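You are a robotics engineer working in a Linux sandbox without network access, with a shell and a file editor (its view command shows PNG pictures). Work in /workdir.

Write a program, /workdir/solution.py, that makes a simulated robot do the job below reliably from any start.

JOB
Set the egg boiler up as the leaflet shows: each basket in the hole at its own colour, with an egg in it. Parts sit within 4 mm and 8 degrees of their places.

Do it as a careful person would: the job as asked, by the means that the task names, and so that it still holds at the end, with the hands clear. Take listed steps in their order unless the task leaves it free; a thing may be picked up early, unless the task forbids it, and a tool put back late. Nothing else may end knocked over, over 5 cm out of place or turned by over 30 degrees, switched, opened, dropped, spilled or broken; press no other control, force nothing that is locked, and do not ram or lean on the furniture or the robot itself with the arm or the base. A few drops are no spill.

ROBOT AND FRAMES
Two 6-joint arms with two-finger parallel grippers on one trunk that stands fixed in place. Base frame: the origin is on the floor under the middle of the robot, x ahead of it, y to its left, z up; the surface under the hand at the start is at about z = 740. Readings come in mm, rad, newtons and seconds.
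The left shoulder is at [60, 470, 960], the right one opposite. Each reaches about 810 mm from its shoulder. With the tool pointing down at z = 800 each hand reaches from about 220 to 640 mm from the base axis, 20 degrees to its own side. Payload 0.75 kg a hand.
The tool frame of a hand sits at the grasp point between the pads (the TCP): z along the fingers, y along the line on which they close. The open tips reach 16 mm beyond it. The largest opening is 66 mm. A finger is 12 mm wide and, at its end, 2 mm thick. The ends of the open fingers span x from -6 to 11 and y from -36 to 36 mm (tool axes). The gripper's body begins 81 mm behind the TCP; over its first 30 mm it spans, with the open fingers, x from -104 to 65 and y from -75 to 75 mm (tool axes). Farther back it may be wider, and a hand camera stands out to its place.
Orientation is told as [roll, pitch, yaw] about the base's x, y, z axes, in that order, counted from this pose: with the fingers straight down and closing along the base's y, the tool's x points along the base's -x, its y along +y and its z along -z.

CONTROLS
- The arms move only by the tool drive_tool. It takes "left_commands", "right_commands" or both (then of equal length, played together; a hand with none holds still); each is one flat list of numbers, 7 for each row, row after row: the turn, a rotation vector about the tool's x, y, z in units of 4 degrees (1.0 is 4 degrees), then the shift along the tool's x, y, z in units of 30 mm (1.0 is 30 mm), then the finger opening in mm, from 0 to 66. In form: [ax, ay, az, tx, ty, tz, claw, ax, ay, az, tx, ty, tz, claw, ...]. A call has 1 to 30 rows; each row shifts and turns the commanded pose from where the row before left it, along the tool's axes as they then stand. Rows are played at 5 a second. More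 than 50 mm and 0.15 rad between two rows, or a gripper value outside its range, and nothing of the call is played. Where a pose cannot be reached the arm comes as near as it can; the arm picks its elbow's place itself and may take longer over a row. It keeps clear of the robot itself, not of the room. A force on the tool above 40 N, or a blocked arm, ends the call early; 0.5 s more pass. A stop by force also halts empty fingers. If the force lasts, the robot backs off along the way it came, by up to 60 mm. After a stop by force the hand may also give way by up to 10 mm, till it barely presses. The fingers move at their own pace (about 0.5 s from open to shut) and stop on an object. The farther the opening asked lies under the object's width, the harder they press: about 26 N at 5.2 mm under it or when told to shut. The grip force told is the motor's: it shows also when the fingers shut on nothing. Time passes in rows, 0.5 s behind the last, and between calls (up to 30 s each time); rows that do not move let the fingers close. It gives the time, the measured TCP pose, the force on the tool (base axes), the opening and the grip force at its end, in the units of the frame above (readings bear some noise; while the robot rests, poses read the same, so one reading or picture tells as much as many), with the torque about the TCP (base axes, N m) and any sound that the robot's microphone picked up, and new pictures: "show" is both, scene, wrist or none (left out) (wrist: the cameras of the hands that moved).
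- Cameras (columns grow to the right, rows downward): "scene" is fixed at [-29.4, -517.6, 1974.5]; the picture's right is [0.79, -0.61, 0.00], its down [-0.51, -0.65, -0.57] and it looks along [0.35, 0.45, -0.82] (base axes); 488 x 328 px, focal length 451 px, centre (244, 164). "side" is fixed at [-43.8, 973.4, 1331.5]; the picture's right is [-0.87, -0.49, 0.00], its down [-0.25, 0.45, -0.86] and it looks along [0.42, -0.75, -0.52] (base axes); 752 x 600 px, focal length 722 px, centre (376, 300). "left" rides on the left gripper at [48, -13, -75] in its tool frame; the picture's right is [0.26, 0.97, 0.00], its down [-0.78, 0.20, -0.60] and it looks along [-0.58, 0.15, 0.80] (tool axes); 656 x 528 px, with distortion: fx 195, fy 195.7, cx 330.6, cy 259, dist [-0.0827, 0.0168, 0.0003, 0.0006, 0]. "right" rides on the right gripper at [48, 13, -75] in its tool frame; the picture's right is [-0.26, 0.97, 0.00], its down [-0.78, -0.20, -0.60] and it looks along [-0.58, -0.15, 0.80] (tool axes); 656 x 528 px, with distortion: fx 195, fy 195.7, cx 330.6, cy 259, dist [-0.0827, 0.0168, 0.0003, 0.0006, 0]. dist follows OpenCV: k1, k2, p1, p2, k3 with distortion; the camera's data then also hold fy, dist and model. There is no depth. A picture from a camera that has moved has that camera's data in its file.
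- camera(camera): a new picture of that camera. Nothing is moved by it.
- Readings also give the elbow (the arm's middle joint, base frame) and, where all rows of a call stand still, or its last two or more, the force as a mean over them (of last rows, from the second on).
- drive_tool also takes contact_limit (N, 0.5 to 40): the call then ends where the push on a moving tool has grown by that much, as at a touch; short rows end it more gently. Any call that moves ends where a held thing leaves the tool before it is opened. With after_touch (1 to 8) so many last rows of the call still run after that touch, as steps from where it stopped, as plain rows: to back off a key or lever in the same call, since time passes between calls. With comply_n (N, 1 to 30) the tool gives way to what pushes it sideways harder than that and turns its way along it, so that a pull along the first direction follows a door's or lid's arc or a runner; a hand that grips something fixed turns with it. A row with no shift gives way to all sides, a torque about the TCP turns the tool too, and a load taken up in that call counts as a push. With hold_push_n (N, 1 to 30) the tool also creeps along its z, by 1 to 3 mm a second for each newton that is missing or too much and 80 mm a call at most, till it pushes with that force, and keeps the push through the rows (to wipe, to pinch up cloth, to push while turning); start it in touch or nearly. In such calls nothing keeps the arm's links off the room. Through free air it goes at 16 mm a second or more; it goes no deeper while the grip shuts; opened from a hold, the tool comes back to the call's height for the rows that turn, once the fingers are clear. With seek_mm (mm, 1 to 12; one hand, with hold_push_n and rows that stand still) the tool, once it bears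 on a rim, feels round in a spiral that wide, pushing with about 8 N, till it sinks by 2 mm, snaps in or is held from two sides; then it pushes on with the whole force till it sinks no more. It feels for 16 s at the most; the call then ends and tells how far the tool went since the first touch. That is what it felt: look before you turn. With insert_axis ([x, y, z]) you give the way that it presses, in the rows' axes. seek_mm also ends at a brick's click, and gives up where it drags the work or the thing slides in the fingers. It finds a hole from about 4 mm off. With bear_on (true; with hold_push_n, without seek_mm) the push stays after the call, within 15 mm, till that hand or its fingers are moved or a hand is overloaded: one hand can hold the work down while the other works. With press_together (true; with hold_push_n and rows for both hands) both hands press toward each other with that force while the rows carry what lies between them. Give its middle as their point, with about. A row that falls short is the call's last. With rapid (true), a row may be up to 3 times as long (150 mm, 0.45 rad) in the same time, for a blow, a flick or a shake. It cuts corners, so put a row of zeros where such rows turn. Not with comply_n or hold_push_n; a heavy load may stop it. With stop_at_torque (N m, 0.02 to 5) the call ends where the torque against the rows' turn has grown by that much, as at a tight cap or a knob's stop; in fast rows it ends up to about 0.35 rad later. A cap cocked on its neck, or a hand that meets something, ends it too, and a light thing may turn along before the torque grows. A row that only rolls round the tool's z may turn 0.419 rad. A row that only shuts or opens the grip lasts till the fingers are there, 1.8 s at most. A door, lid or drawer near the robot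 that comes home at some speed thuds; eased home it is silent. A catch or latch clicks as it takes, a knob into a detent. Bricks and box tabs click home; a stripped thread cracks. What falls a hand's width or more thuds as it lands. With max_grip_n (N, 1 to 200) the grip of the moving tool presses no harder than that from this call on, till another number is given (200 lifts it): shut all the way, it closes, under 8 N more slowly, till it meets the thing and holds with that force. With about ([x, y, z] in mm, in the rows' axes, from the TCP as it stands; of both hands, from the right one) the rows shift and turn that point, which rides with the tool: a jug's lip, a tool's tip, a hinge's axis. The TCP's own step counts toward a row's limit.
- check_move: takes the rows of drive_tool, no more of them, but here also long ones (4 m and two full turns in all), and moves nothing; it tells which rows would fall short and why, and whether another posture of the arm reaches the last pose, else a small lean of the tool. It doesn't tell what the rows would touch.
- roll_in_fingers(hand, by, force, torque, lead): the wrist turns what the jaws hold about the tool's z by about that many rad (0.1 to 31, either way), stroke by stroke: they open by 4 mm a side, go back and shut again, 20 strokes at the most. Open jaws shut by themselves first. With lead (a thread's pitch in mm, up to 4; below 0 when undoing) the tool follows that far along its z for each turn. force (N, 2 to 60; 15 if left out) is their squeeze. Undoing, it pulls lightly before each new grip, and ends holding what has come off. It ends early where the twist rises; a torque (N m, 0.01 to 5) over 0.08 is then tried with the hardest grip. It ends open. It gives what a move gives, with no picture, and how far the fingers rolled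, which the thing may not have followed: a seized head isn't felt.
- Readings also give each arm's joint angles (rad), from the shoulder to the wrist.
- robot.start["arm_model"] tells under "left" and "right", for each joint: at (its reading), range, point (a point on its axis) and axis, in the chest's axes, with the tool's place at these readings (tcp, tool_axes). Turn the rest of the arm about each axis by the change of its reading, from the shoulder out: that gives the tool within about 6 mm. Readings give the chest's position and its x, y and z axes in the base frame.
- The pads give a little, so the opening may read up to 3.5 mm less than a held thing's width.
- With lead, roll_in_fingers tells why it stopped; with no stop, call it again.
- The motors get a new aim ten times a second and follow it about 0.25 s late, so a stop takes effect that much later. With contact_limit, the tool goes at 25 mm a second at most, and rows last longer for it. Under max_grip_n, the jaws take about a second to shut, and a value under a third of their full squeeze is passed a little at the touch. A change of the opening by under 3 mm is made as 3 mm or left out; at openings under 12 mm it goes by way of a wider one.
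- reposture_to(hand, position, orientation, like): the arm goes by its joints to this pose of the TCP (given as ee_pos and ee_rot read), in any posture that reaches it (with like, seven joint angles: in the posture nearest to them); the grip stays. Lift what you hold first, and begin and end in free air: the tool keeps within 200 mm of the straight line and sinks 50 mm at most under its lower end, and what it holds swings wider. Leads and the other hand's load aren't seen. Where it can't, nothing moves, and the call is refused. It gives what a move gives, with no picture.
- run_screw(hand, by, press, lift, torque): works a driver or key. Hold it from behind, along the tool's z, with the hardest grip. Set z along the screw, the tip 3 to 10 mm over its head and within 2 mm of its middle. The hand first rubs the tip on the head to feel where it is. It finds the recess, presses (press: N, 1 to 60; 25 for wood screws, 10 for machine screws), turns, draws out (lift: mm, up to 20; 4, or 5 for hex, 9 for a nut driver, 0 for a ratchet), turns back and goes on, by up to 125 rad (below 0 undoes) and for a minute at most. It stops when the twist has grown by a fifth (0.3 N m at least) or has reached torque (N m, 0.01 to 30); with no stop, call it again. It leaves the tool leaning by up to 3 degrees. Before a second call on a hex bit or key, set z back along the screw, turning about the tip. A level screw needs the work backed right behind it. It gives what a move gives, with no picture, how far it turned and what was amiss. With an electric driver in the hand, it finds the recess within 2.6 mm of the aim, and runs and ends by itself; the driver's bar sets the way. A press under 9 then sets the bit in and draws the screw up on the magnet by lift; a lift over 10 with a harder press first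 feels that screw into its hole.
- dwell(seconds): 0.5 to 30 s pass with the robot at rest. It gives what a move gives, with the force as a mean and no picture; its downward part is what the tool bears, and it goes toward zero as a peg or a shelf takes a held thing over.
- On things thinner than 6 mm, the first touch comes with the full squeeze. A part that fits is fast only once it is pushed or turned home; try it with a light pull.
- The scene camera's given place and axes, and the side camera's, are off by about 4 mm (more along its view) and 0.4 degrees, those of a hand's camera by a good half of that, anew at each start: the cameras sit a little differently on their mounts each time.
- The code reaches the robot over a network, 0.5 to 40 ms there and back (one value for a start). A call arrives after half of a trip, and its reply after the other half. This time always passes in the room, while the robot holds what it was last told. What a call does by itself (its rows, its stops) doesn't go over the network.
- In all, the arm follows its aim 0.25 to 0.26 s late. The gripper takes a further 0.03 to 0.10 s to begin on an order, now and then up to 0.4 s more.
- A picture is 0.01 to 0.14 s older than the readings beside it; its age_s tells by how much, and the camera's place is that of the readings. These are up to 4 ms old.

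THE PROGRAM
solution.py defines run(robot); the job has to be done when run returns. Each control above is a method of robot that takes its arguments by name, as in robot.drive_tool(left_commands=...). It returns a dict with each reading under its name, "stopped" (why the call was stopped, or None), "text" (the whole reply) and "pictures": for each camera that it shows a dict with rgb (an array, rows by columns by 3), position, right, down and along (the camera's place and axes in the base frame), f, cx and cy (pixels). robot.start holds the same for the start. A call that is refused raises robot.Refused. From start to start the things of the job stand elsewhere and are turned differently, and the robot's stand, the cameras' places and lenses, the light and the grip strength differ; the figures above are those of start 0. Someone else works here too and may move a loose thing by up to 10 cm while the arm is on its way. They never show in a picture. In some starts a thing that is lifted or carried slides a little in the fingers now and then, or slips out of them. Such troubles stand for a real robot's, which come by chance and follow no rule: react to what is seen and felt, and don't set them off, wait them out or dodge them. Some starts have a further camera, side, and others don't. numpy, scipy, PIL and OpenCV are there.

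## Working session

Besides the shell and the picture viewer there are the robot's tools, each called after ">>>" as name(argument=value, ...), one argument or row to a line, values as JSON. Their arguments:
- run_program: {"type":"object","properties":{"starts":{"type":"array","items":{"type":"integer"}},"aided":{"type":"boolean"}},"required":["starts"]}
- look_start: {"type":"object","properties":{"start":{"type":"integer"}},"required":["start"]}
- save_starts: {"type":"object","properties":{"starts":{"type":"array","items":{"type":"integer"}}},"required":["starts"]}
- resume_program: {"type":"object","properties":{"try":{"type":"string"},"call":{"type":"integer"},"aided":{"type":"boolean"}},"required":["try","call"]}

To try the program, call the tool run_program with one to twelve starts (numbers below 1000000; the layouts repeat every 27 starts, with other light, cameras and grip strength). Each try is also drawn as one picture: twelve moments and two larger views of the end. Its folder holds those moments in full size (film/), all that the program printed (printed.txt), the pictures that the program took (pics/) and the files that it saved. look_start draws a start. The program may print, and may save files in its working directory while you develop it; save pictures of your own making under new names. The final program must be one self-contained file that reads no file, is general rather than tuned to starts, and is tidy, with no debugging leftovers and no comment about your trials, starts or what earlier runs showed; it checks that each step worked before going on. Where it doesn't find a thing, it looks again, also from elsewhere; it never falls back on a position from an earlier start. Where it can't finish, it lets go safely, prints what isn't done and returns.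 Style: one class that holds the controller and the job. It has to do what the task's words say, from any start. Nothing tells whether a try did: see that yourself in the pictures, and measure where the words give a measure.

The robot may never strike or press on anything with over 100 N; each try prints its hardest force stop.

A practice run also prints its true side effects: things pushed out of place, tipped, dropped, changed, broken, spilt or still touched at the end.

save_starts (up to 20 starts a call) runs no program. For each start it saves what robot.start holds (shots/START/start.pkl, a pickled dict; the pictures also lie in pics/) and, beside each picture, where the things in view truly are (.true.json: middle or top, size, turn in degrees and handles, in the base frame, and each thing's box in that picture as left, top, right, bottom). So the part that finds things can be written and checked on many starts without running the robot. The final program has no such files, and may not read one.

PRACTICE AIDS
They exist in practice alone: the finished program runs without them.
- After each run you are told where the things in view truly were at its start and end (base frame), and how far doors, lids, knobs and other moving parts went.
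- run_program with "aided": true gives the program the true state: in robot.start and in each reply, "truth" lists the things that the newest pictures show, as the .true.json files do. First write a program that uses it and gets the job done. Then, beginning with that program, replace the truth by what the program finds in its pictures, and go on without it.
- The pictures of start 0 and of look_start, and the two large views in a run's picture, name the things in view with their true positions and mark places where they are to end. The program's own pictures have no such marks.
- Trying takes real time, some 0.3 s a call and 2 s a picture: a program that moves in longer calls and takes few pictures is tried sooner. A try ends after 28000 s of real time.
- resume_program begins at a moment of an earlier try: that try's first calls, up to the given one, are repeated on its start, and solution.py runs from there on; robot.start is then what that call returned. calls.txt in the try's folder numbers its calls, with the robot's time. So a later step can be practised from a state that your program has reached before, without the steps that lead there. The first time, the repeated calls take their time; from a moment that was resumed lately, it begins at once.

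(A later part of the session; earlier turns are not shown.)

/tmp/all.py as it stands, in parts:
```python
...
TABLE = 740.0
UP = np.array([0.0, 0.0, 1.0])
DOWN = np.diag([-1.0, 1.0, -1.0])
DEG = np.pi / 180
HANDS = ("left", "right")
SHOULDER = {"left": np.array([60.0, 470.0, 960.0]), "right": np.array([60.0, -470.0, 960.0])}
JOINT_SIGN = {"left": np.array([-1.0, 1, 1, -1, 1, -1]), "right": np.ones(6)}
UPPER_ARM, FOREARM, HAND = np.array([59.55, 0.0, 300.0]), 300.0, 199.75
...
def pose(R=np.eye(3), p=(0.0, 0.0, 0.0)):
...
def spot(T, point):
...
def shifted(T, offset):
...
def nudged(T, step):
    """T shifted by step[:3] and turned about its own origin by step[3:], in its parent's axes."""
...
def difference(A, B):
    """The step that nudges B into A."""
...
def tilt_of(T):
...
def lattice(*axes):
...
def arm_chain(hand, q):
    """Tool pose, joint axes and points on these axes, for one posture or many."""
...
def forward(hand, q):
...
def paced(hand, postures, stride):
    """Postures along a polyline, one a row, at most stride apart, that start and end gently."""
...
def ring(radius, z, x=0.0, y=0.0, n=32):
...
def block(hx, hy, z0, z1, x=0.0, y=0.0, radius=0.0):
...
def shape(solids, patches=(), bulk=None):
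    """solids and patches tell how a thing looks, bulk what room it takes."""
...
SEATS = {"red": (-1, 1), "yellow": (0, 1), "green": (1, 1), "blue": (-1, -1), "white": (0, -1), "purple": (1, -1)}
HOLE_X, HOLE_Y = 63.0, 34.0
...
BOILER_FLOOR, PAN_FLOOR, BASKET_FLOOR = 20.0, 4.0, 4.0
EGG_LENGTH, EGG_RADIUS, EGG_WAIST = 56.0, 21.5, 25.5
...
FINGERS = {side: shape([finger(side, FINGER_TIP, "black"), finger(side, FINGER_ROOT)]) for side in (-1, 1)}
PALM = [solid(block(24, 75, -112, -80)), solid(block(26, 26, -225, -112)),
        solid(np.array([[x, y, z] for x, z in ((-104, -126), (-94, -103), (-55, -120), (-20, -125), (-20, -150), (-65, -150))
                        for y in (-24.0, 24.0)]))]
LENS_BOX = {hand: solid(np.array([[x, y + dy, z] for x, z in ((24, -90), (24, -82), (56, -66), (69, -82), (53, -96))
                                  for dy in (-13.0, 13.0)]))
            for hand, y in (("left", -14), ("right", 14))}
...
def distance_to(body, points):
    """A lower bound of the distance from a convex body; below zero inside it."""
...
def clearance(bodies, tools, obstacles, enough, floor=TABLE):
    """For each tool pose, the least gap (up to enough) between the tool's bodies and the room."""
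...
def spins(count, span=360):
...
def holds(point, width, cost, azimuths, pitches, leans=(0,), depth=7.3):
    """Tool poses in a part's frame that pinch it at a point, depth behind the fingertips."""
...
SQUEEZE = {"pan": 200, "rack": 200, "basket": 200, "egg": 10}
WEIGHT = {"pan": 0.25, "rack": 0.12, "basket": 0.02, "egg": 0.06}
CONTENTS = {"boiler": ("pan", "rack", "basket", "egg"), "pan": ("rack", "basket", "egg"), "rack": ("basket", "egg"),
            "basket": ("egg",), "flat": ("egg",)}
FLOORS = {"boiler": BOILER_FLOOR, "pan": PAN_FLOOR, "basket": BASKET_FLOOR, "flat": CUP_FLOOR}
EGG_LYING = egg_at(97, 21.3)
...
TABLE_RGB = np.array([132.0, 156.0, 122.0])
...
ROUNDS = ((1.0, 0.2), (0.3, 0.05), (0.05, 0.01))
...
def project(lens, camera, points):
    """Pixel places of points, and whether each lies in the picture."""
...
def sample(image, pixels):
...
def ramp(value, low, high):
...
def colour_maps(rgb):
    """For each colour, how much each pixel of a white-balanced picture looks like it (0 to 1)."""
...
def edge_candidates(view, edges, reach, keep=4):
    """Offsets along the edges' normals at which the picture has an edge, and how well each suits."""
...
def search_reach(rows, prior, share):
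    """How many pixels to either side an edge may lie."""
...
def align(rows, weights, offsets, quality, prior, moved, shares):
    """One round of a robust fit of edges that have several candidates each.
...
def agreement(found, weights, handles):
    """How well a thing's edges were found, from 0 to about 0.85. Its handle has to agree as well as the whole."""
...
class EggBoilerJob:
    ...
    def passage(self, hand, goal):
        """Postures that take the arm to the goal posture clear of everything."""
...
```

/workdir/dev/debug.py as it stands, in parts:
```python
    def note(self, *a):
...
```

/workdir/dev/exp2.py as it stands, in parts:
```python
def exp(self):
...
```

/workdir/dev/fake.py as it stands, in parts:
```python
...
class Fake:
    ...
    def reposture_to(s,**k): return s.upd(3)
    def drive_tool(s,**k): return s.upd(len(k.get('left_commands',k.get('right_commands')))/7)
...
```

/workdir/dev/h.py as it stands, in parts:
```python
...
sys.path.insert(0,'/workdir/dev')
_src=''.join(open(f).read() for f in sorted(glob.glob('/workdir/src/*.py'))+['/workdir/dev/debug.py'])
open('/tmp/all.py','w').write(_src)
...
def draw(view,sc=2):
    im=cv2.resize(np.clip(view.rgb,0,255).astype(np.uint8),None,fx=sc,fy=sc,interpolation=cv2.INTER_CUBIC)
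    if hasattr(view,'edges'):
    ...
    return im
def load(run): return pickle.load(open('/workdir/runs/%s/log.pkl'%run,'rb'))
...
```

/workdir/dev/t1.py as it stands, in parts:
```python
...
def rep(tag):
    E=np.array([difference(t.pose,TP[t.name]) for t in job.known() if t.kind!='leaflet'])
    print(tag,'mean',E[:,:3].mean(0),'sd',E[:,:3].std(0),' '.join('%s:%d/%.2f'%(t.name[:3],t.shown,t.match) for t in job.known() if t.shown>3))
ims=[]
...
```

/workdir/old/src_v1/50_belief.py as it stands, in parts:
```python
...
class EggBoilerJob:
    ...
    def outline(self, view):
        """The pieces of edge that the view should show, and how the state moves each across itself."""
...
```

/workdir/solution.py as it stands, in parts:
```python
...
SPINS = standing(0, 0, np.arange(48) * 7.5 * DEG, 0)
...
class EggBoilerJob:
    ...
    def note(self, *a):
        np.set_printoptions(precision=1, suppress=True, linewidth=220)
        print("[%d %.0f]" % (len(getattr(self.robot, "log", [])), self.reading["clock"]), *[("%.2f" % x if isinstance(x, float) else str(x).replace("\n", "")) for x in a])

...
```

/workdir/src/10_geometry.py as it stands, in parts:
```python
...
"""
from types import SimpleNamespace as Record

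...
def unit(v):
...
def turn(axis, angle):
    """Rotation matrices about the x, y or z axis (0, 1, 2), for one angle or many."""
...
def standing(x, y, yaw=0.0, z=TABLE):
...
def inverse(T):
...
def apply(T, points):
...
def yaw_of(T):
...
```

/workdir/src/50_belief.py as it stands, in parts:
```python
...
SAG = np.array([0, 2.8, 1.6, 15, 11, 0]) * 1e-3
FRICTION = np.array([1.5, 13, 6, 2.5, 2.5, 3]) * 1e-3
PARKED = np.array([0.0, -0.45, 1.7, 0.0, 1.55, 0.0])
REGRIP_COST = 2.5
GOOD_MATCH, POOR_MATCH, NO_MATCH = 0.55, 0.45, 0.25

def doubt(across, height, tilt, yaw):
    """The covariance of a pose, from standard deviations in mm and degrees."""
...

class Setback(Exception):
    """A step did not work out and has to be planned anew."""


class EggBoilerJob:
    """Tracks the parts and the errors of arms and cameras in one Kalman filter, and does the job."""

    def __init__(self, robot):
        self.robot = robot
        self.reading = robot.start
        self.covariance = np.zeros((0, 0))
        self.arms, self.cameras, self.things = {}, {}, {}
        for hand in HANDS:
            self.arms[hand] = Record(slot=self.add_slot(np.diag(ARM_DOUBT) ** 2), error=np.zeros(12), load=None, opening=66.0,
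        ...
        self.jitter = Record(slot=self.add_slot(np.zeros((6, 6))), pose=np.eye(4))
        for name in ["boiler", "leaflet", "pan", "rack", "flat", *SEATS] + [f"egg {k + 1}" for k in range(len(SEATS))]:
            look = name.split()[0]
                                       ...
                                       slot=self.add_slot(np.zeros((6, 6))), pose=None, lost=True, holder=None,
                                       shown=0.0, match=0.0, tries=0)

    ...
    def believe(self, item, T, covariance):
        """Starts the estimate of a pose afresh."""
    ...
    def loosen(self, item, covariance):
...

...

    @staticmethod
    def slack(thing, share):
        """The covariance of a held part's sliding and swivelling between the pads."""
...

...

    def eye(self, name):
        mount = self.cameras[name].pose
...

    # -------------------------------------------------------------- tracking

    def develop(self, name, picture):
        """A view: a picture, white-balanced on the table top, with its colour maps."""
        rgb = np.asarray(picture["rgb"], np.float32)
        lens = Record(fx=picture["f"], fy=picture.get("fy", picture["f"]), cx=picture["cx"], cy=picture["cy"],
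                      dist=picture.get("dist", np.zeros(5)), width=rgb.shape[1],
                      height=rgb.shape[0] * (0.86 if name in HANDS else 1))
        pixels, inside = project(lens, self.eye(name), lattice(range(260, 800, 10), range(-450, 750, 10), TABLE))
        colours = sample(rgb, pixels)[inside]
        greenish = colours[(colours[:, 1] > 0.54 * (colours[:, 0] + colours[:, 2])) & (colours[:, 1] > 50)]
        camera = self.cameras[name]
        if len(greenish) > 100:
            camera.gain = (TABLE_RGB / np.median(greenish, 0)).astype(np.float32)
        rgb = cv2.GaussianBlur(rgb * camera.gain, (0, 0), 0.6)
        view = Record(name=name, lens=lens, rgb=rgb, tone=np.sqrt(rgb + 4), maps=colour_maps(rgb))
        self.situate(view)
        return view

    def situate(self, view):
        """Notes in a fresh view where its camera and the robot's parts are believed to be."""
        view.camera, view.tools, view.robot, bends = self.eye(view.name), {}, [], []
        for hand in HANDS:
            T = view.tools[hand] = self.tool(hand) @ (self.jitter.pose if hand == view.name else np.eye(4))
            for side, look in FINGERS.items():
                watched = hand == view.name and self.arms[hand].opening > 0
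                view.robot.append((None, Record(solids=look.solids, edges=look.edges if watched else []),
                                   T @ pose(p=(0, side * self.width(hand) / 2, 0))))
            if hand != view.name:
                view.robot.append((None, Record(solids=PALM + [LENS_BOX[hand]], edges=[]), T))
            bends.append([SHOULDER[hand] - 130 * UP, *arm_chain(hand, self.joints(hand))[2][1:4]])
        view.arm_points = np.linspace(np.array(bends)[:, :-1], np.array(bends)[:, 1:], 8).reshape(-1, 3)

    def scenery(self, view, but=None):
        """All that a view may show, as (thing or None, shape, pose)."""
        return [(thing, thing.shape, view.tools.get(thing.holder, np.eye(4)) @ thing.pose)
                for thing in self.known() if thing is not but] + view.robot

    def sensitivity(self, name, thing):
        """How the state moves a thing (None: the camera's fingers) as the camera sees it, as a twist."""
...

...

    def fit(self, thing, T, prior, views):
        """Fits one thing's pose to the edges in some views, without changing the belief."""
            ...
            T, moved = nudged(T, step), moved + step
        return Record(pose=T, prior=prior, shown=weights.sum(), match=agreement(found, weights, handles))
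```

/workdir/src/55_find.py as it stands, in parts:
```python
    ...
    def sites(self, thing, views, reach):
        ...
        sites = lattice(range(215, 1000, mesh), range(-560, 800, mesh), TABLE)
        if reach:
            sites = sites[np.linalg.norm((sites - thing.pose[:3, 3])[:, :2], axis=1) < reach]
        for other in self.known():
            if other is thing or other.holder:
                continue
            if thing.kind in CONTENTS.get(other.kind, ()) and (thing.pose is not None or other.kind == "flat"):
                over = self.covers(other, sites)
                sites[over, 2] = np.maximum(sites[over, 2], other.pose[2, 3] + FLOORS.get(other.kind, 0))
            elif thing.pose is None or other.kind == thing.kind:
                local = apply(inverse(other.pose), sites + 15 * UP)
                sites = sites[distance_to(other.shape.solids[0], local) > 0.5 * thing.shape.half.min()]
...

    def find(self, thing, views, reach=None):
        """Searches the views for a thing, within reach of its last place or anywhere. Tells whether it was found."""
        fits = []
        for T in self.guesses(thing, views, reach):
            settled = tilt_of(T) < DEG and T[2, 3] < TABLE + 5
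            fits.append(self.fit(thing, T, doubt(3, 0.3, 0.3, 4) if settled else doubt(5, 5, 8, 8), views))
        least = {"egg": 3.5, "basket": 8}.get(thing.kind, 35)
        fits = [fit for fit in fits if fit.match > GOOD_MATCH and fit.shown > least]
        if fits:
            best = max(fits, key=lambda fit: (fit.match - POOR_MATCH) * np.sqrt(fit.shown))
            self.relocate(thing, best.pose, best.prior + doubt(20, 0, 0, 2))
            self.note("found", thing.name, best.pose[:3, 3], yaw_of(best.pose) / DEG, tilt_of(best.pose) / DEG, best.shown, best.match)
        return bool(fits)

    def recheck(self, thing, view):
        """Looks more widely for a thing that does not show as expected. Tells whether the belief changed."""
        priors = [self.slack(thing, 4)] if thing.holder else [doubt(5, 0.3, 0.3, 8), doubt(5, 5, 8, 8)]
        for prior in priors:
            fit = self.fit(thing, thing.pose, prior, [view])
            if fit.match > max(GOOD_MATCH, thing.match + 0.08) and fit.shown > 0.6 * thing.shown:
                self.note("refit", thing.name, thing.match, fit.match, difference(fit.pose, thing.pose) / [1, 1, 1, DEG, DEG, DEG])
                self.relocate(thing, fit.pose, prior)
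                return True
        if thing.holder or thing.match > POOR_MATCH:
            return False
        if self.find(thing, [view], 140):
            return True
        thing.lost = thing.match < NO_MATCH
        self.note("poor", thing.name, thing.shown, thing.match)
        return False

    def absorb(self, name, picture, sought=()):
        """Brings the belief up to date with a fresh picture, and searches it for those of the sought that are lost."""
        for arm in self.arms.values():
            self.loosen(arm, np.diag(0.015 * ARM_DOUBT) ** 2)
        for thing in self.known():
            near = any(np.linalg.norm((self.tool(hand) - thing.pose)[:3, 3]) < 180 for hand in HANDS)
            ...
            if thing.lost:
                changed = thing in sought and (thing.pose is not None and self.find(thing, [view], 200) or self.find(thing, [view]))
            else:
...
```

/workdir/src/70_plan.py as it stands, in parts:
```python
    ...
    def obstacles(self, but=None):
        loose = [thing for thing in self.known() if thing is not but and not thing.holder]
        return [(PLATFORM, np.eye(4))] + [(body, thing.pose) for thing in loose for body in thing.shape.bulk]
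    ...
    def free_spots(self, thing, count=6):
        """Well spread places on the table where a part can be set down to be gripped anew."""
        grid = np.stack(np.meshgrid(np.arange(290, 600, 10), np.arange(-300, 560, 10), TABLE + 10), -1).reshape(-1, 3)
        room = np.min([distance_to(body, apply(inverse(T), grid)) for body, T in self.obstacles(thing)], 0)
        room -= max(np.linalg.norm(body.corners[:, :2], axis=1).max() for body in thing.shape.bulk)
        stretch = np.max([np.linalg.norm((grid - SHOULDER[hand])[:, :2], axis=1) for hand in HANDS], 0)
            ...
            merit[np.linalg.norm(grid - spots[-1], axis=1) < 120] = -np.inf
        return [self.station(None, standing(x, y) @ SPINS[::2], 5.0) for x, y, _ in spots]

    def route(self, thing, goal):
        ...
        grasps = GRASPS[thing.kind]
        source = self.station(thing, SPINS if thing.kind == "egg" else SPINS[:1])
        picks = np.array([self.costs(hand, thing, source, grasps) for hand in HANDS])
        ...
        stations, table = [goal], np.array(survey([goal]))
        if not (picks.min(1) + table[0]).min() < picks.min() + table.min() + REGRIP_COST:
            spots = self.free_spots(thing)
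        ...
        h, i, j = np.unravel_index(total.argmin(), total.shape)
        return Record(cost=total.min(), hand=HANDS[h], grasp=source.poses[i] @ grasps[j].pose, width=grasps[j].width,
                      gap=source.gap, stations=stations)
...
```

```bash
cd /workdir && python3 - <<'E'
s=open('src/50_belief.py').read()
s=s.replace('''class Setback(Exception):
    """A step did not work out and has to be planned anew."""


''','')
s=s.replace('''    """Tracks the parts and the errors of arms and cameras in one Kalman filter, and does the job."""
''','''    """Tracks the parts and the errors of arms and cameras in one Kalman filter, and does the job.

    A step that does not work out raises a RuntimeError; the job is then planned anew from what is seen.
    """
''')
s=s.replace("shown=0.0, match=0.0, tries=0)","vague=False, shown=0.0, match=0.0)")
a=s.index("    def eye(self, name):");b=s.index("    # -------------------------------------------------------------- tracking")
s=s[:a]+s[b:]
a=s.index("    def develop(");b=s.index("    def scenery(")
s=s[:a]+'''    def develop(self, name, picture):
        """A view: a picture, white-balanced on the table top, with its colour maps and the robot's readings."""
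        rgb = np.asarray(picture["rgb"], np.float32)
        lens = Record(fx=picture["f"], fy=picture.get("fy", picture["f"]), cx=picture["cx"], cy=picture["cy"],
                      dist=picture.get("dist", np.zeros(5)), width=rgb.shape[1],
                      height=rgb.shape[0] * (0.86 if name in HANDS else 1))
        view = Record(name=name, lens=lens, jitter=np.eye(4), postures={hand: self.joints(hand) for hand in HANDS},
                      widths={hand: self.width(hand) for hand in HANDS})
        self.situate(view)
        pixels, inside = project(lens, view.camera, lattice(range(260, 800, 10), range(-450, 750, 10), TABLE))
        colours = sample(rgb, pixels)[inside]
        greenish = colours[(colours[:, 1] > 0.54 * (colours[:, 0] + colours[:, 2])) & (colours[:, 1] > 50)]
        camera = self.cameras[name]
        if len(greenish) > 100:
            camera.gain = (TABLE_RGB / np.median(greenish, 0)).astype(np.float32)
        rgb = cv2.GaussianBlur(rgb * camera.gain, (0, 0), 0.6)
        view.tone, view.maps = np.sqrt(rgb + 4), colour_maps(rgb)
        return view

    def situate(self, view):
        """Notes in a view where its camera and the robot's parts are believed to have been."""
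        view.tools, view.robot, bends = {}, [], []
        for hand, q in view.postures.items():
            T = view.tools[hand] = self.tool(hand, q) @ (view.jitter if hand == view.name else np.eye(4))
            for side, look in FINGERS.items():
                watched = hand == view.name and self.arms[hand].opening > 0
                view.robot.append((None, Record(solids=look.solids, edges=look.edges if watched else []),
                                   T @ pose(p=(0, side * view.widths[hand] / 2, 0))))
            if hand != view.name:
                view.robot.append((None, Record(solids=PALM + [LENS_BOX[hand]], edges=[]), T))
            bends.append([SHOULDER[hand] - 130 * UP, *arm_chain(hand, q)[2][1:4]])
        view.arm_points = np.linspace(np.array(bends)[:, :-1], np.array(bends)[:, 1:], 8).reshape(-1, 3)
        view.camera = view.tools.get(view.name, np.eye(4)) @ self.cameras[view.name].pose

'''+s[b:]
a=s.index("    def sensitivity(");b=s.index("    def fit(")
s=s[:a]+'''    def sensitivity(self, view, thing):
        """How the state moves a thing (None: the camera's fingers) as a view shows it, as a twist."""
        def twist(origin, R=np.eye(3)):
            return np.block([[R, np.cross(origin, R.T).T], [np.zeros((3, 3)), R]])

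        def of_arm(hand):
            G = np.zeros((6, len(self.covariance)))
            if hand in HANDS:
                arm = self.arms[hand]
                _, axes, points = arm_chain(hand, view.postures[hand] + arm.error[:6])
                G[:, arm.slot] = np.hstack([np.vstack([np.cross(points, axes).T, axes.T]), twist(SHOULDER[hand])])
                if hand == view.name:
                    G[:, self.jitter.slot] = twist(view.tools[hand][:3, 3], view.tools[hand][:3, :3])
            return G

        def of_item(item, hand):
            G, parent = of_arm(hand), view.tools.get(hand, np.eye(4))
            G[:, item.slot] = twist((parent @ item.pose)[:3, 3], parent[:3, :3])
            return G

        moved = of_item(thing, thing.holder) if thing else of_arm(view.name)
        return moved - of_item(self.cameras[view.name], view.name)

    def track(self, view, rounds=ROUNDS):
        """Fits the belief to the edges in a view. Notes for each thing how much of it shows, and how well."""
        self.believe(self.jitter, view.jitter, doubt(0.4, 0.4, 0.1, 0.1))
        self.situate(view)
        things = self.known()
        prior, moved = self.covariance, np.zeros(len(self.covariance))
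        trust = np.ones(len(self.scenery(view)))
        for shares in rounds if things else ():
            items = self.scenery(view)
            edges = outline(view, items, range(len(items)))
            screws = np.c_[edges.pulls, np.cross(edges.points, edges.pulls)]
            rows = np.zeros((len(screws), len(prior)))
            for k in set(edges.owners):
                rows[edges.owners == k] = screws[edges.owners == k] @ self.sensitivity(view, items[k][0])
            candidates = edge_candidates(view, edges, search_reach(rows, prior, shares[0]))
            step, self.covariance, found = align(rows, edges.weights * trust[edges.owners], *candidates, prior, moved, shares)
            self.correct(step)
            moved, view.jitter = moved + step, self.jitter.pose
            self.situate(view)
            for k, thing in enumerate(things):
                weights = edges.weights * (edges.owners == k)
                thing.shown, thing.match = weights.sum(), agreement(found, weights, edges.handles)
                trust[k] = ramp(thing.match, 0.15, 0.35)
            view.edges, view.found = edges, found  # DEBUG

'''+s[b:]
s=s.replace('''    @staticmethod
    def slack(''','''    def floor_under(self, thing, points):
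        """The height at which a thing would stand at each of these points."""
        heights = np.full(len(points), TABLE)
        for base in self.known():
            if base.kind in FLOORS and thing.kind in CONTENTS[base.kind] and not base.holder:
                heights = np.maximum(heights, self.covers(base, points) * (base.pose[2, 3] + FLOORS[base.kind]))
        return heights

    def level(self, thing):
        """Takes a thing that seems to stand nearly flat on what is under it to stand quite so."""
        T = thing.pose
        off = np.r_[self.floor_under(thing, T[None, :3, 3]) - T[2, 3], np.cross(T[:3, 2], UP)[:2]]
        if abs(off[0]) < 4.5 and tilt_of(T) < (12 if thing.kind == "egg" else 5) * DEG:
            rows = thing.slot.start + np.arange(2, 5)
            P = self.covariance
            gain = P[:, rows] @ np.linalg.inv(P[np.ix_(rows, rows)] + AT_REST[2:5, 2:5])
            self.correct(gain @ off)
            self.covariance = P - gain @ P[rows]

    @staticmethod
    def slack(''')
s=s.replace('''class EggBoilerJob''','''AT_REST, ADRIFT = doubt(4, 0.3, 0.3, 6), doubt(5, 5, 8, 8)


class EggBoilerJob''')
open('src/50_belief.py','w').write(s)

s=open('dev/debug.py').read()
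s=s.replace("self.eye(view.name)","view.camera")
open('dev/debug.py','w').write(s)
s=open('dev/h.py').read()
s=s.replace("np.clip(view.rgb,0,255)","np.clip(view.tone**2-4,0,255)")
open('dev/h.py','w').write(s)
E
cat > src/60_motion.py <<'E'
    # -------------------------------------------------------------- moving

    def command_for(self, hand, q):
        """The pose to command so that the arm, for all its sag and friction, comes to the posture q."""
        arm = self.arms[hand]
        T, axes, points = arm_chain(hand, q)
        masses = [(0.8, 0.3 * points[1] + 0.7 * points[2], 2), (0.73, 0.38 * points[2] + 0.62 * points[3], 3),
                  (0.8, spot(T, (-8, 0, -110)), 6)]
        if arm.load:
            masses.append((WEIGHT[arm.load.kind], spot(T @ arm.load.pose, 25 * UP), 6))
        torque = np.zeros(6)
        for mass, centre, n in masses:
            torque[:n] += (np.cross(centre - points[:n], -9.81e-3 * mass * UP) * axes[:n]).sum(1)
        return forward(hand, q - SAG * torque + FRICTION * arm.drag)

    def anchor(self, hand):
        """Makes the arm's commanded pose known by commanding a pose outright."""
        arm = self.arms[hand]
        arm.goal, arm.trim, arm.drag = self.joints(hand), np.zeros(6), np.zeros(6)
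        arm.aim = self.command_for(hand, arm.goal)
        try:
            self.reading = self.robot.reposture_to(
                hand=hand, position=arm.aim[:3, 3].tolist(), like=np.insert(arm.goal * JOINT_SIGN[hand], 2, 0).tolist(),
                orientation=Rotation.from_matrix(arm.aim[:3, :3] @ DOWN).as_euler("xyz").tolist())
            arm.anchored = not self.reading["stopped"]
        except self.robot.Refused:
            arm.anchored = False

    def rebase(self, hand):
        """Lets the next move count from where the arm has really got to."""
        arm = self.arms[hand]
        arm.goal = self.joints(hand)
        arm.trim = difference(arm.aim, self.command_for(hand, arm.goal))

    def play(self, hand, aims, **options):
        """Commands these poses, one a row."""
        arm, rows = self.arms[hand], []
        for aim in aims:
            step = difference(aim, arm.aim)
            count = int(max(np.linalg.norm(step[:3]) / 48, np.linalg.norm(step[3:]) / 0.145)) + 1
            for _ in range(count):
                shift, twist = step.reshape(2, 3) @ arm.aim[:3, :3] / count
                rows.append([*twist / (4 * DEG), *shift / 30, arm.opening])
                arm.aim = nudged(arm.aim, step / count)
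        for first in range(0, len(rows), 30):
            commands = {hand + "_commands": np.ravel(rows[first:first + 30]).tolist()}
            self.reading = self.robot.drive_tool(**commands, **options)
            if self.reading["stopped"] or "out of reach" in self.reading["text"]:
                self.note("STOP", self.reading["text"][:300])
                arm.anchored = False
            if self.reading["stopped"]:
                arm.aim, arm.drag = self.read_tool(hand), np.zeros(6)
                self.rebase(hand)
                raise RuntimeError(self.reading["stopped"])

    def follow(self, hand, postures, **options):
        """Leads the arm through postures, one a row."""
        arm, aims = self.arms[hand], []
        for k, q in enumerate(postures):
            heading = postures[min(k + 1, len(postures) - 1)] - arm.goal
            arm.drag = np.where(np.abs(heading) > 0.0016, np.sign(heading), arm.drag)
            arm.trim = arm.trim * np.exp(-np.abs(q - arm.goal).max() / 0.5)
            arm.goal = q
            aims.append(nudged(self.command_for(hand, q), arm.trim))
        self.play(hand, aims, **options)

    def glide(self, hand, tools, stride=10):
        """Leads the tool from where it is through poses that lie close together."""
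        self.rebase(hand)
        postures = [self.arms[hand].goal]
        for T in tools:
            postures.append(self.near_posture(hand, T, postures[-1]))
        self.follow(hand, paced(hand, postures, stride))
        self.note_hop(hand, tools[-1])

    def inch(self, hand, T):
        """Takes the tool's tip the last bit to where the pose T has it.

        The way across is left to the wrist, so that the stiffer joints need not turn back.
        """
        here, tip = self.tool(hand), self.tip(hand)
        lever = spot(here, tip) - spot(here, -HAND * UP)
        across = (spot(T, tip) - spot(here, tip)) * [1, 1, 0]
        swing = np.cross(lever, across - UP * (across @ lever) / lever[2]) / (lever @ lever)
        here = nudged(here, np.r_[0, 0, 0, swing])
        self.glide(hand, [shifted(here, spot(T, tip) - spot(here, tip))])

    def travel(self, hand, goal):
        """Takes an arm to a posture through free air, the other arm being parked first."""
        for other in HANDS:
            if other != hand:
                self.park(other)
        self.follow(hand, self.passage(hand, goal))
        if not self.arms[hand].anchored:
            self.anchor(hand)

    def park(self, hand):
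        if np.abs(self.arms[hand].goal - PARKED).max() > 0.1:
            self.follow(hand, self.passage(hand, PARKED))

    def grip(self, hand, opening, **options):
        arm = self.arms[hand]
        arm.opening = float(np.clip(opening, 0, 66))
        self.follow(hand, [arm.goal] * 2, **options)

E
sed -i 's/^FRICTION = .*/FRICTION = np.array([1.5, 12, 5.5, 2.2, 2.2, 2.5]) * 1e-3/' src/50_belief.py
python3 - <<'E'
import pickle
f,l=pickle.load(open('/workdir/runs/006_start21/log.pkl','rb'))
print(l[-1]['reply']['text'][:900]); print(l[-1]['reply'].keys())
for e in l[-6:]:
    r=e['reply'];print(e['call'],r['left_ee_pos'],r['left_gripper_width'])
E
```

```text
clock: 64.7
left_ee_pos: [379.3, 345.1, 939.0]
left_ee_rot: [0.005, 0.016, -1.143]
left_ft_force: [-0.9, 0.7, -0.6]
left_torque: [-0.01, -0.09, 0.05]
left_gripper_width: 0.0
left_grasp_force: 26.3
left_joint angles: [0.382, 0.031, 0.0, 1.948, -0.017, 1.169, -0.754]
left_elbow: [124.1, 444.0, 1257.8]
right_ee_pos: [318.3, -469.4, 1145.1]
right_ee_rot: [-0.004, -0.246, 0.002]
right_ft_force: [0.0, -0.5, -0.4]
right_torque: [0.06, -0.05, 0.05]
right_gripper_width: 66.0
right_grasp_force: 0.2
right_joint angles: [0.005, -0.456, 0.0, 1.745, -0.005, 1.607, 0.003]
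right_elbow: [-18.2, -470.1, 1256.1]
left joints allow a turn about the tool's z of: [2.269, -3.665]
chest position: [0.0, 0.1, 960.0]
chest axes: [[1.0, 0.0, 0.0], [0.0, 1.0, 0.0], [0.0, 0.0, 1.0]]
stopped in row 7 (left hand): the held thing left the tool; the commanded pose is now the measured one
dict_keys(['stopped', 'text', 'clock', 'left_ee_pos', 'left_ee_rot', 'left_ft_force', 'left_torque', 'left_gripper_width', 'left_grasp_force', 'left_joint angles', 'left_elbow', 'right_ee_pos', 'right_ee_rot', 'right_ft_force', 'right_torque', 'right_gripper_width', 'right_grasp_force', 'right_joint angles', 'right_elbow', "left joints allow a turn about the tool's z of", 'chest position', 'chest axes', 'stopped in row 7 (left hand)', 'truth', 'pictures'])Traceback (most recent call last):
  File "<stdin>", line 5, in <module>
KeyError: 'left_ee_pos'
```

```bash
cd /workdir && python3 - <<'E'
s=open('src/55_find.py').read()
a=s.index("        for other in self.known():\n            if other is thing");b=s.index("        if reach:\n            sites = np.vstack")
s=s[:a]+'''        for other in self.known():
            nested = thing.kind in CONTENTS.get(other.kind, ()) or other.kind in CONTENTS.get(thing.kind, ())
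            nested = nested and (thing.pose is not None or "flat" in (thing.kind, other.kind))
            if not (other is thing or other.holder or nested):
                local = apply(inverse(other.pose), sites + 15 * UP)
                sites = sites[distance_to(other.shape.solids[0], local) > 0.5 * thing.shape.half.min()]
        sites[:, 2] = self.floor_under(thing, sites)
'''+s[b:]
a=s.index("    def find(");b=s.index("    def absorb(")
s=s[:a]+'''    def find(self, thing, views, reach=None):
        """Searches the views for a thing, within reach of its last place or anywhere. Tells whether it was found."""
        fits = []
        for view in views:
            self.situate(view)
        for T in self.guesses(thing, views, reach):
            upright = tilt_of(T) < DEG
            prior = AT_REST + doubt(0, 3 * (thing.kind == "egg"), 0, 0) if upright and T[2, 3] < TABLE + 5 else ADRIFT
            fit = self.fit(thing, T, prior, views)
            if fit.match > GOOD_MATCH and fit.shown > {"egg": 3.5, "basket": 8}.get(thing.kind, 35):
                fits.append(((fit.match - POOR_MATCH + 0.06 * upright) * np.sqrt(fit.shown), fit))
        if fits:
            best = max(fits, key=lambda entry: entry[0])[1]
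            self.relocate(thing, best.pose, best.prior + doubt(20 / len(views) ** 2, 0, 0, 0))
            thing.vague = thing.kind == "egg" and (len(views) == 1 or tilt_of(best.pose) > 5 * DEG)
            self.note("found", thing.name, best.pose[:3, 3], yaw_of(best.pose) / DEG, tilt_of(best.pose) / DEG, best.shown, best.match)
        return bool(fits)

    def recheck(self, thing, view):
        """Looks more widely for a thing that does not show as expected. Tells whether the belief changed."""
        for prior in (self.slack(thing, 4), self.slack(thing, 10)) if thing.holder else (AT_REST, ADRIFT):
            fit = self.fit(thing, thing.pose, prior, [view])
            if fit.match > max(GOOD_MATCH, thing.match + 0.08) and fit.shown > 0.6 * thing.shown:
                self.note("refit", thing.name, thing.match, fit.match, difference(fit.pose, thing.pose) / [1, 1, 1, DEG, DEG, DEG])
                self.relocate(thing, fit.pose, prior)
                thing.vague = thing.kind == "egg"
                return True
        if thing.holder or thing.match > POOR_MATCH:
            return False
        if self.find(thing, [view], 140):
            return True
        thing.lost = thing.match < NO_MATCH
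        self.note("poor", thing.name, thing.shown, thing.match)
        return False

'''+s[b:]
s=s.replace("changed = thing in sought and (thing.pose is not None and self.find(thing, [view], 200) or self.find(thing, [view]))","changed = thing.name in sought and self.find(thing, [view])")
s+='''
    def peek(self, point, distance, earlier=(), sought=()):
        """Looks at a point with the nearest free hand, from another side than the earlier views. Gives all the views."""
        hand = min((hand for hand in HANDS if not self.arms[hand].load), key=lambda hand: np.linalg.norm(point - SHOULDER[hand]))
        station = self.station(None, shifted(spins(16), point))
        aims = [aim for share in (1, 1.5, 2) for aim in holds((0, 0, 0), 52, 3 * share, (0,), range(-60, 61, 15), depth=-share * distance)]
        tools = station.poses[:, None] @ np.array([aim.pose for aim in aims])
        postures = self.posture(hand, tools)
        cost = self.costs(hand, None, station, aims) + 0.15 * np.abs(postures[..., 5])
        sights = unit(spot(tools, self.cameras[hand].pose[:3, 3]) - point)
        for view in earlier:
            cost += 2 * np.exp(6 * (sights @ unit(view.camera[:3, 3] - point) - 1))
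        if not np.isfinite(cost.min()):
            return list(earlier)
        self.arms[hand].opening = 66.0
        self.travel(hand, postures.reshape(-1, 6)[cost.argmin()])
        return [*earlier, self.look(hand, sought)]

    def survey(self, points):
        """Looks over the table at these points and searches the views together for what is lost."""
        for hand in HANDS:
            self.park(hand)
        unseen = [name for name in LANDMARKS if self.things[name].pose is None]
        views = [self.look(name, unseen) for name in self.cameras if name not in HANDS]
        for point in points:
            views += self.peek(point, 270, sought=unseen)
        self.compare(views)

    def compare(self, views):
        found = [thing for thing in self.things.values()
                 if thing.lost and (thing.pose is not None and self.find(thing, views, 200) or self.find(thing, views))]
        for view in views:
            self.track(view, ROUNDS[1:])
        for thing in found:
            self.level(thing)

    def seek(self, thing):
        """Looks for a lost thing, first around its last place and then all over the table."""
        nearby = [] if thing.pose is None else [ring(70, TABLE, *thing.pose[:2, 3], n=3)]
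        for points in nearby + LOOKOUTS[1:] + LOOKOUTS[:1]:
            if thing.lost:
                self.survey(points)

    def inspect(self, egg):
        """Finds out from close by how an egg lies and which end is its point."""
        views, middle = [], spot(egg.pose, EGG_LENGTH / 2 * UP)
        egg.lost = True
        for _ in range(3):
            views = self.peek(middle, 70, views)
        if views and self.find(egg, views, 50):
            self.discern(egg, views)

    def discern(self, egg, views):
        centre = pose(p=EGG_LENGTH / 2 * UP)
        fits = []
        for tilt in range(0, 360, 45):
            T = egg.pose @ centre @ pose(turn(1, tilt * DEG)) @ inverse(centre)
            for _ in range(2):
                fits.append(self.fit(egg, T, doubt(8, 8, 20, 20), views))
                T = fits[-1].pose
        best = max(fits, key=lambda fit: fit.closeness)
        self.note("inspect", egg.name, [(int(tilt_of(f.pose) / DEG), round(f.closeness, 2)) for f in fits[1::2]])
        self.believe(egg, best.pose, ADRIFT)
        for view in views:
            self.track(view, ROUNDS[-1:])
        self.level(egg)
        egg.vague = False

'''
open('src/55_find.py','w').write(s)

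s=open('src/50_belief.py').read()
s=s.replace('''        for name in ["boiler", "leaflet", "pan", "rack", "flat", *SEATS] + [f"egg {k + 1}" for k in range(len(SEATS))]:''','''        for name in [*LANDMARKS, *(f"egg {k + 1}" for k in range(len(SEATS))), "flat", "white"]:''')
s=s.replace('''REGRIP_COST = 2.5
''','''LANDMARKS = ("boiler", "leaflet", "pan", "rack", "red", "yellow", "green", "blue", "purple")
LOOKOUTS = [lattice(x, (170, 370, 570, -20, -190, -360), TABLE) for x in (460, 660, 310)]
REGRIP_COST = 2.5
TRIES = 9
''')
s=s.replace("        return Record(pose=T, prior=prior, shown=weights.sum(), match=agreement(found, weights, handles))",
'''        close = (quality * np.exp(-2 * (offsets - (rows @ step)[:, None]) ** 2)).max(1)
        return Record(pose=T, prior=prior, shown=weights.sum(), match=agreement(found, weights, handles),
                      closeness=weights @ close / (weights.sum() + 1))''')
s=s.replace("        self.arms, self.cameras, self.things = {}, {}, {}\n","        self.arms, self.cameras, self.things, self.tries = {}, {}, {}, Counter()\n")
open('src/50_belief.py','w').write(s)
s=open('src/10_geometry.py').read()
s=s.replace("from types import","from collections import Counter\nfrom types import")
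open('src/10_geometry.py','w').write(s)

s=open('src/70_plan.py').read()
s=s.replace("loose = [thing for thing in self.known() if thing is not but and not thing.holder]","loose = [thing for thing in self.things.values() if thing is not but and thing.pose is not None and not thing.holder]")
s=s.replace("grid = np.stack(np.meshgrid(np.arange(290, 600, 10), np.arange(-300, 560, 10), TABLE + 10), -1).reshape(-1, 3)","grid = lattice(range(290, 600, 10), range(-300, 560, 10), TABLE + 10)")
s=s.replace("room -= max(np.linalg.norm(body.corners[:, :2], axis=1).max() for body in thing.shape.bulk)","room -= np.linalg.norm(thing.shape.corners[:, :2], axis=1).max()")
s=s.replace("        return [self.station(None, standing(x, y) @ SPINS[::2], 5.0) for x, y, _ in spots]",
'''        rests = [spins(24)]
        if thing.kind == "egg" and tilt_of(self.where(thing)) > 30 * DEG:
            rests.append((spins(24)[:, None] @ EGG_LYING @ spins(2)).reshape(-1, 4, 4))
        return [self.station(None, standing(x, y) @ poses, 5.0) for x, y, _ in spots for poses in rests]''')
s=s.replace('source = self.station(thing, SPINS if thing.kind == "egg" else SPINS[:1])','turns = spins(48 if thing.kind == "egg" else 1)\n        source = self.station(None, self.where(thing) @ turns)')
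s=s.replace("if not (picks.min(1) + table[0]).min() < picks.min() + table.min() + REGRIP_COST:","if thing.holder or not (picks.min(1) + table[0]).min() < picks.min() + table.min() + REGRIP_COST:")
s=s.replace("grasp=source.poses[i] @ grasps[j].pose","grasp=turns[i] @ grasps[j].pose")
open('src/70_plan.py','w').write(s)
E
cat > src/80_job.py <<'E'
    # -------------------------------------------------------------- handling

    def approach(self, hand, target, watched, sink=0.0):
        """Brings the tool from above to the pose target(), which follows the watched thing from picture to picture.

        It goes up to sink deeper, and ends early where it bears on something. Tells how high above the target it is.
        """
        arm, planned = self.arms[hand], target()
        way = self.corridor(hand, planned)
        self.travel(hand, self.near_posture(hand, shifted(planned, way[-1]), self.posture(hand, planned)))

        def above(height):
            return shifted(target(), [*(np.interp(height, way[:, 2], way[:, k]) for k in (0, 1)), height])

        def gap():
            return (spot(self.tool(hand), self.tip(hand)) - spot(target(), self.tip(hand)))[2]

        def check():
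            self.look(hand)
            shift, twist = np.linalg.norm(difference(target(), planned).reshape(2, 3), axis=1)
            if (watched and watched.lost) or shift > 15 or twist > 12 * DEG:
                raise RuntimeError("the place has changed")

        if arm.load:
            self.loosen(arm.load, self.slack(arm.load, 2))
        check()
        pressed = 0.0
        for _ in range(20):
            height = gap()
            if height < 1 - sink or pressed > BEARING:
                break
            if height > CLOSE_ABOVE + 6:
                step = (height - CLOSE_ABOVE) / np.ceil((height - CLOSE_ABOVE) / 30)
                self.glide(hand, [above(height - share * step) for share in (0.1, 0.5, 1)])
            else:
                step = min(6, height + sink)
                self.inch(hand, above(height - step))
            lag = gap() - (height - step)
            pressed = pressed + lag if lag > 0.5 * step else min(lag, -arm.trim[2])
            if height > CLOSE_ABOVE + 6:
                check()
        check()
        self.note("bottom", gap(), pressed, arm.trim[:3], self.reading[hand + "_ft_force"])
        arm.trim[2] += max(pressed, 0)
        return gap()

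    def withdraw(self, hand):
        """Takes the tool up into free air."""
        here = self.tool(hand)
        way = self.corridor(hand, here)
        for offset in (way[1] / 2, way[1], way[2]):
            self.inch(hand, shifted(here, offset))
        self.glide(hand, shifted(here, way[3:]), 14)

    def seize(self, thing, route):
        """Grips a part as the route tells."""
        hand, arm = route.hand, self.arms[route.hand]
        arm.opening = min(66.0, route.width + 2 * route.gap)
        if self.approach(hand, lambda: thing.pose @ route.grasp, thing) > 5:
            raise RuntimeError("the fingers met something")
        pad = pose(p=self.tip(hand))
        off = difference(inverse(self.tool(hand)) @ thing.pose @ route.grasp @ pad, pad)
        self.grip(hand, 0, max_grip_n=SQUEEZE[thing.kind])
        self.note("width", self.width(hand), self.reading[hand + "_grasp_force"], off / [1, 1, 1, DEG, DEG, DEG])
        if not max(route.width - 5, SHUT) < self.width(hand) < route.width + 3:
            self.grip(hand, route.width + 2 * route.gap)
            thing.lost = True
            raise RuntimeError("the grip missed")
        self.believe(thing, nudged(pad, off * [1, 0, 1, 0, 1, 0]) @ inverse(route.grasp @ pad), doubt(0.5, 0.5, 1, 1))
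        thing.holder, arm.load = hand, thing
        self.look(hand)

    def detach(self, hand):
        """Believes a hand's load to be out of the hand."""
        thing = self.arms[hand].load
        self.believe(thing, self.where(thing), doubt(2, 2, 3, 3))
        thing.holder = self.arms[hand].load = None
        return thing

    def release(self, hand, gap):
        """Lets go of the load, gets clear of it and sees how it stands."""
        thing = self.detach(hand)
        self.grip(hand, max(self.width(hand) + 2 * gap + 1, 12.5))
        self.look(hand)
        self.withdraw(hand)
        self.loosen(thing, doubt(1, 1, 1, 1))
        self.look(hand)
        self.note("released", thing.name, thing.pose[:3, 3], tilt_of(thing.pose) / DEG)
        self.level(thing)
        thing.vague = thing.kind == "egg" and tilt_of(thing.pose) > 5 * DEG

    def pick(self, thing, route):
        self.seize(thing, route)
        self.withdraw(route.hand)
        self.loosen(thing, self.slack(thing, 2))
        self.look(route.hand)
        self.note("in hand", difference(thing.pose, inverse(route.grasp)) / [1, 1, 1, DEG, DEG, DEG])

    def place(self, thing, stations):
        """Sets a held part down at the best of the stations."""
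        hand = thing.holder
        cost, station, seat = self.destination(hand, stations)
        self.note("place", cost, station.base and station.base.name, seat[:3, 3])
        if not np.isfinite(cost):
            raise RuntimeError("there is nowhere to put it")

        def target():
            return (station.base.pose @ seat if station.base else seat) @ inverse(thing.pose)

        if self.approach(hand, target, station.base, sink=2.5) > 4:
            raise RuntimeError("it does not go in")
        self.release(hand, station.gap)

    def true_up(self, thing, route, goal):
        """Turns a basket in its hole to face its mark."""
        self.seize(thing, route)
        for _ in range(2):
            self.glide(route.hand, shifted(self.poses_at(goal) @ inverse(thing.pose), UP), 5)
        self.release(route.hand, goal.gap)

    def recover(self):
        """After a setback: notes a load that is gone, and takes the hands up into free air."""
        for hand, arm in self.arms.items():
            if arm.load and (self.width(hand) < SHUT or "left the tool" in str(self.reading["stopped"])):
                thing = self.detach(hand)
                thing.pose, thing.lost = standing(*thing.pose[:2, 3], yaw_of(thing.pose)), True
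        for hand in HANDS:
            if clearance(self.bodies(hand), self.tool(hand)[None], self.obstacles(), 14)[0] < 14:
                self.withdraw(hand)

    # -------------------------------------------------------------- the job

    def seat_for(self, thing, base):
        """The station at which a part belongs in the one that takes it."""
        if thing.kind == "egg":
            return self.station(base, shifted(spins(48), BASKET_FLOOR * UP), 2.5)
        if thing.kind == "basket":
            i, j = np.array(SEATS[thing.name]) * np.sign(base.pose[:3, 0] @ self.things["boiler"].pose[:3, 0])
            return self.station(base, standing(HOLE_X * i, HOLE_Y * j, [0 if j > 0 else np.pi], 0), 5.0)
        return self.station(base, shifted(spins(2), FLOORS[base.kind] * UP), 5.0)

    def misfit(self, thing, base):
        """How far a part is shifted, tilted and turned from its seat."""
        off = inverse(self.poses_at(self.seat_for(thing, base))) @ thing.pose
        return np.array([np.linalg.norm(off[0, :3, 3]), tilt_of(off[0]), min(abs(yaw_of(T)) for T in off)])

    def seated(self, thing, base):
        return not (thing.lost or base.lost or thing.holder) and (self.misfit(thing, base) < SEATED).all()

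    def steps(self):
        """What belongs in what, in the leaflet's order."""
        boiler, pan, rack, *baskets = (self.things[name] for name in ("boiler", "pan", "rack", *SEATS))
        steps = [(pan, boiler), (rack, pan)] + [(basket, rack) for basket in baskets]
        laid = {basket.name: egg for basket in baskets for egg in self.contents(basket)}
        spare = [egg for egg in self.things.values() if egg.kind == "egg" and not any(egg is other for other in laid.values())]
        spare.sort(key=lambda egg: (egg.lost, not egg.holder, self.tries[egg.name] >= TRIES,
                                    egg.lost or np.linalg.norm(egg.pose[:3, 3] - SHOULDER["left"])))
        for basket in sorted(baskets, key=lambda basket: SEATS[basket.name][0] == 0):
            steps.append((laid.get(basket.name) or spare.pop(0), basket))
        return steps

    def next_step(self):
        """The first step that is still to do and can be tried, if any."""
        unusable = []
        for thing, base in self.steps():
            if base.name in unusable or base.lost or thing.lost:
                unusable.append(thing.name)
            elif not self.seated(thing, base):
                loaded = thing.kind != "basket" and not thing.holder and self.contents(thing)
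                if self.tries[thing.name] < TRIES and not loaded:
                    return thing, base
                if thing.holder or self.misfit(thing, base)[0] > 10:
                    unusable.append(thing.name)
        return None

    def advance(self, thing, base):
        """Moves a part to its seat, or to a free spot on the way there."""
        self.tries[thing.name] += 1
        goal = self.seat_for(thing, base)
        route = self.route(thing, goal)
        self.note("route", thing.name, base.name, route.hand, route.cost, route.width, self.misfit(thing, base) / [1, DEG, DEG])
        if not thing.holder:
            if not np.isfinite(route.cost):
                raise RuntimeError("there is no way to move it")
            if thing.kind == "basket" and (self.misfit(thing, base) < (6, 6 * DEG, 30 * DEG)).all():
                return self.true_up(thing, route, goal)
            self.pick(thing, route)
        self.place(thing, route.stations)

    def review(self):
        """Looks the boiler over from several sides."""
        views = []
        for _ in range(3):
            views = self.peek(spot(self.things["boiler"].pose, 60 * UP), 110, views)

    def work(self):
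        """Does the steps as they are seen to be needed, until a last look shows none."""
        reviewed = False
        while True:
            for thing in self.things.values():
                needed = thing.pose is not None or thing.kind not in ("flat", "leaflet")
                if thing.lost and needed and self.tries[thing.name] < TRIES:
                    self.tries[thing.name] += 1
                    self.seek(thing)
                    self.tries[thing.name] += TRIES * thing.lost
            step = self.next_step()
            if step and step[0].vague and not step[0].holder:
                self.inspect(step[0])
            elif step:
                self.advance(*step)
            elif reviewed or self.things["boiler"].lost:
                return
            else:
                self.review()
            reviewed = not step

    def run(self):
        for hand in HANDS:
            self.anchor(hand)
        self.survey(LOOKOUTS[0])
        for _ in range(40):
            try:
                self.recover()
                self.work()
                break
            except (RuntimeError, self.robot.Refused) as setback:
                self.note("SETBACK", setback)
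        for hand in HANDS:
            self.park(hand)
        for thing, base in self.steps():
            if not self.seated(thing, base):
                print(f"Not done: {thing.name} is not in its place in {base.name}.")

E
cat > dev/debug.py <<'E'
    def note(self, *a):
        np.set_printoptions(precision=1, suppress=True, linewidth=220)
        print("[%d %.0f]" % (len(getattr(self.robot, "log", [])), self.reading["clock"]), *[("%.2f" % x if isinstance(x, float) else str(x).replace("\n", "")) for x in a], file=getattr(self.robot, "notes", None), flush=True)

    def note_hop(self, hand, T):
        tip = self.tip(hand)
        self.note("hop", hand[0], "z%.0f" % spot(T, tip)[2], "err", spot(self.tool(hand), tip) - spot(T, tip), difference(self.tool(hand), T)[3:] / DEG, "trim", self.arms[hand].trim[:3])

    def note_view(self, view):
        self.note("look", view.name, " ".join("%s:%d/%.2f" % (t.name.replace(" ", "")[:4], t.shown, t.match) for t in self.known() if t.shown > 3))
        if hasattr(self.robot, "log") and hasattr(view, "edges"):
            e = self.robot.log[-1]
            e["edges"] = (view.edges.pixels.astype(np.float32), view.found.astype(np.float16))
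            e["belief"] = {t.name: self.where(t) for t in self.known()}
            e["eye"] = view.camera
            e["tools"] = {h: self.tool(h) for h in HANDS}

    def snapshot(self):
        return dict(P=self.covariance.astype(np.float32), tries=dict(self.tries),
                    arms={h: {k: (v.name if k == "load" and v else np.copy(v) if isinstance(v, np.ndarray) else v) for k, v in vars(a).items()} for h, a in self.arms.items()},
                    cameras={n: dict(vars(c)) for n, c in self.cameras.items()},
                    things={n: {k: v for k, v in vars(t).items() if k != "shape"} for n, t in self.things.items()})


class Recorder:
    def __init__(self, robot):
        self.inner, self.start, self.Refused, self.log = robot, robot.start, robot.Refused, []
        self.first = self.pack(robot.start)
        self.notes = open("notes.txt", "w")

    def pack(self, r):
        d = dict(r)
        d["pictures"] = {c: {k: (cv2.imencode(".jpg", v, [cv2.IMWRITE_JPEG_QUALITY, 96, cv2.IMWRITE_JPEG_SAMPLING_FACTOR, cv2.IMWRITE_JPEG_SAMPLING_FACTOR_444])[1] if k == "rgb" else v) for k, v in p.items()} for c, p in r.get("pictures", {}).items()}
        return d

    def __getattr__(self, name):
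        def call(**kw):
            entry = dict(call=name, args=kw, goal={h: a.goal for h, a in self.job.arms.items()}, aim={h: a.aim for h, a in self.job.arms.items()})
            if name == "camera":
                entry["before"] = self.job.snapshot()
            self.log.append(entry)
            try:
                r = getattr(self.inner, name)(**kw)
            except self.Refused as e:
                entry["refused"] = str(e)
                self.job.note("REFUSED", e)
                raise
            entry["reply"] = self.pack(r)
            for k in r:
                if "sound" in k or "heard" in k: self.job.note("SOUND", k, r[k])
            return r
        return call


def run(robot):
    import pickle, traceback
    rec = Recorder(robot)
    rec.job = EggBoilerJob(rec)
    try:
        main(rec.job)
    except Exception:
        print(traceback.format_exc())
        rec.job.note("CRASH", traceback.format_exc())
    pickle.dump((rec.first, rec.log), open("log.pkl", "wb"))


def main(job):
    job.run()

E
cat > dev/exp3.py <<'E'

def main(job):
    for hand in HANDS:
        job.anchor(hand)
    job.survey(LOOKOUTS[0])
    for egg in job.known("egg"):
        if egg.vague:
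            job.inspect(egg)
    job.look("scene")
E
cat build.sh; du -sh runs/* | tail -5; ls runs/006_start0/pics | wc -l; df -h /workdir | tail -1
```

```text
#!/bin/sh
cd /workdir; cat src/*.py dev/debug.py dev/truth.py > solution.py
179M	runs/006_start0
150M	runs/006_start14
25M	runs/006_start21
8.3M	runs/007_start0
8.8M	runs/007_start21
436
/dev/vda        252G  2.3G   79G   3% /
```

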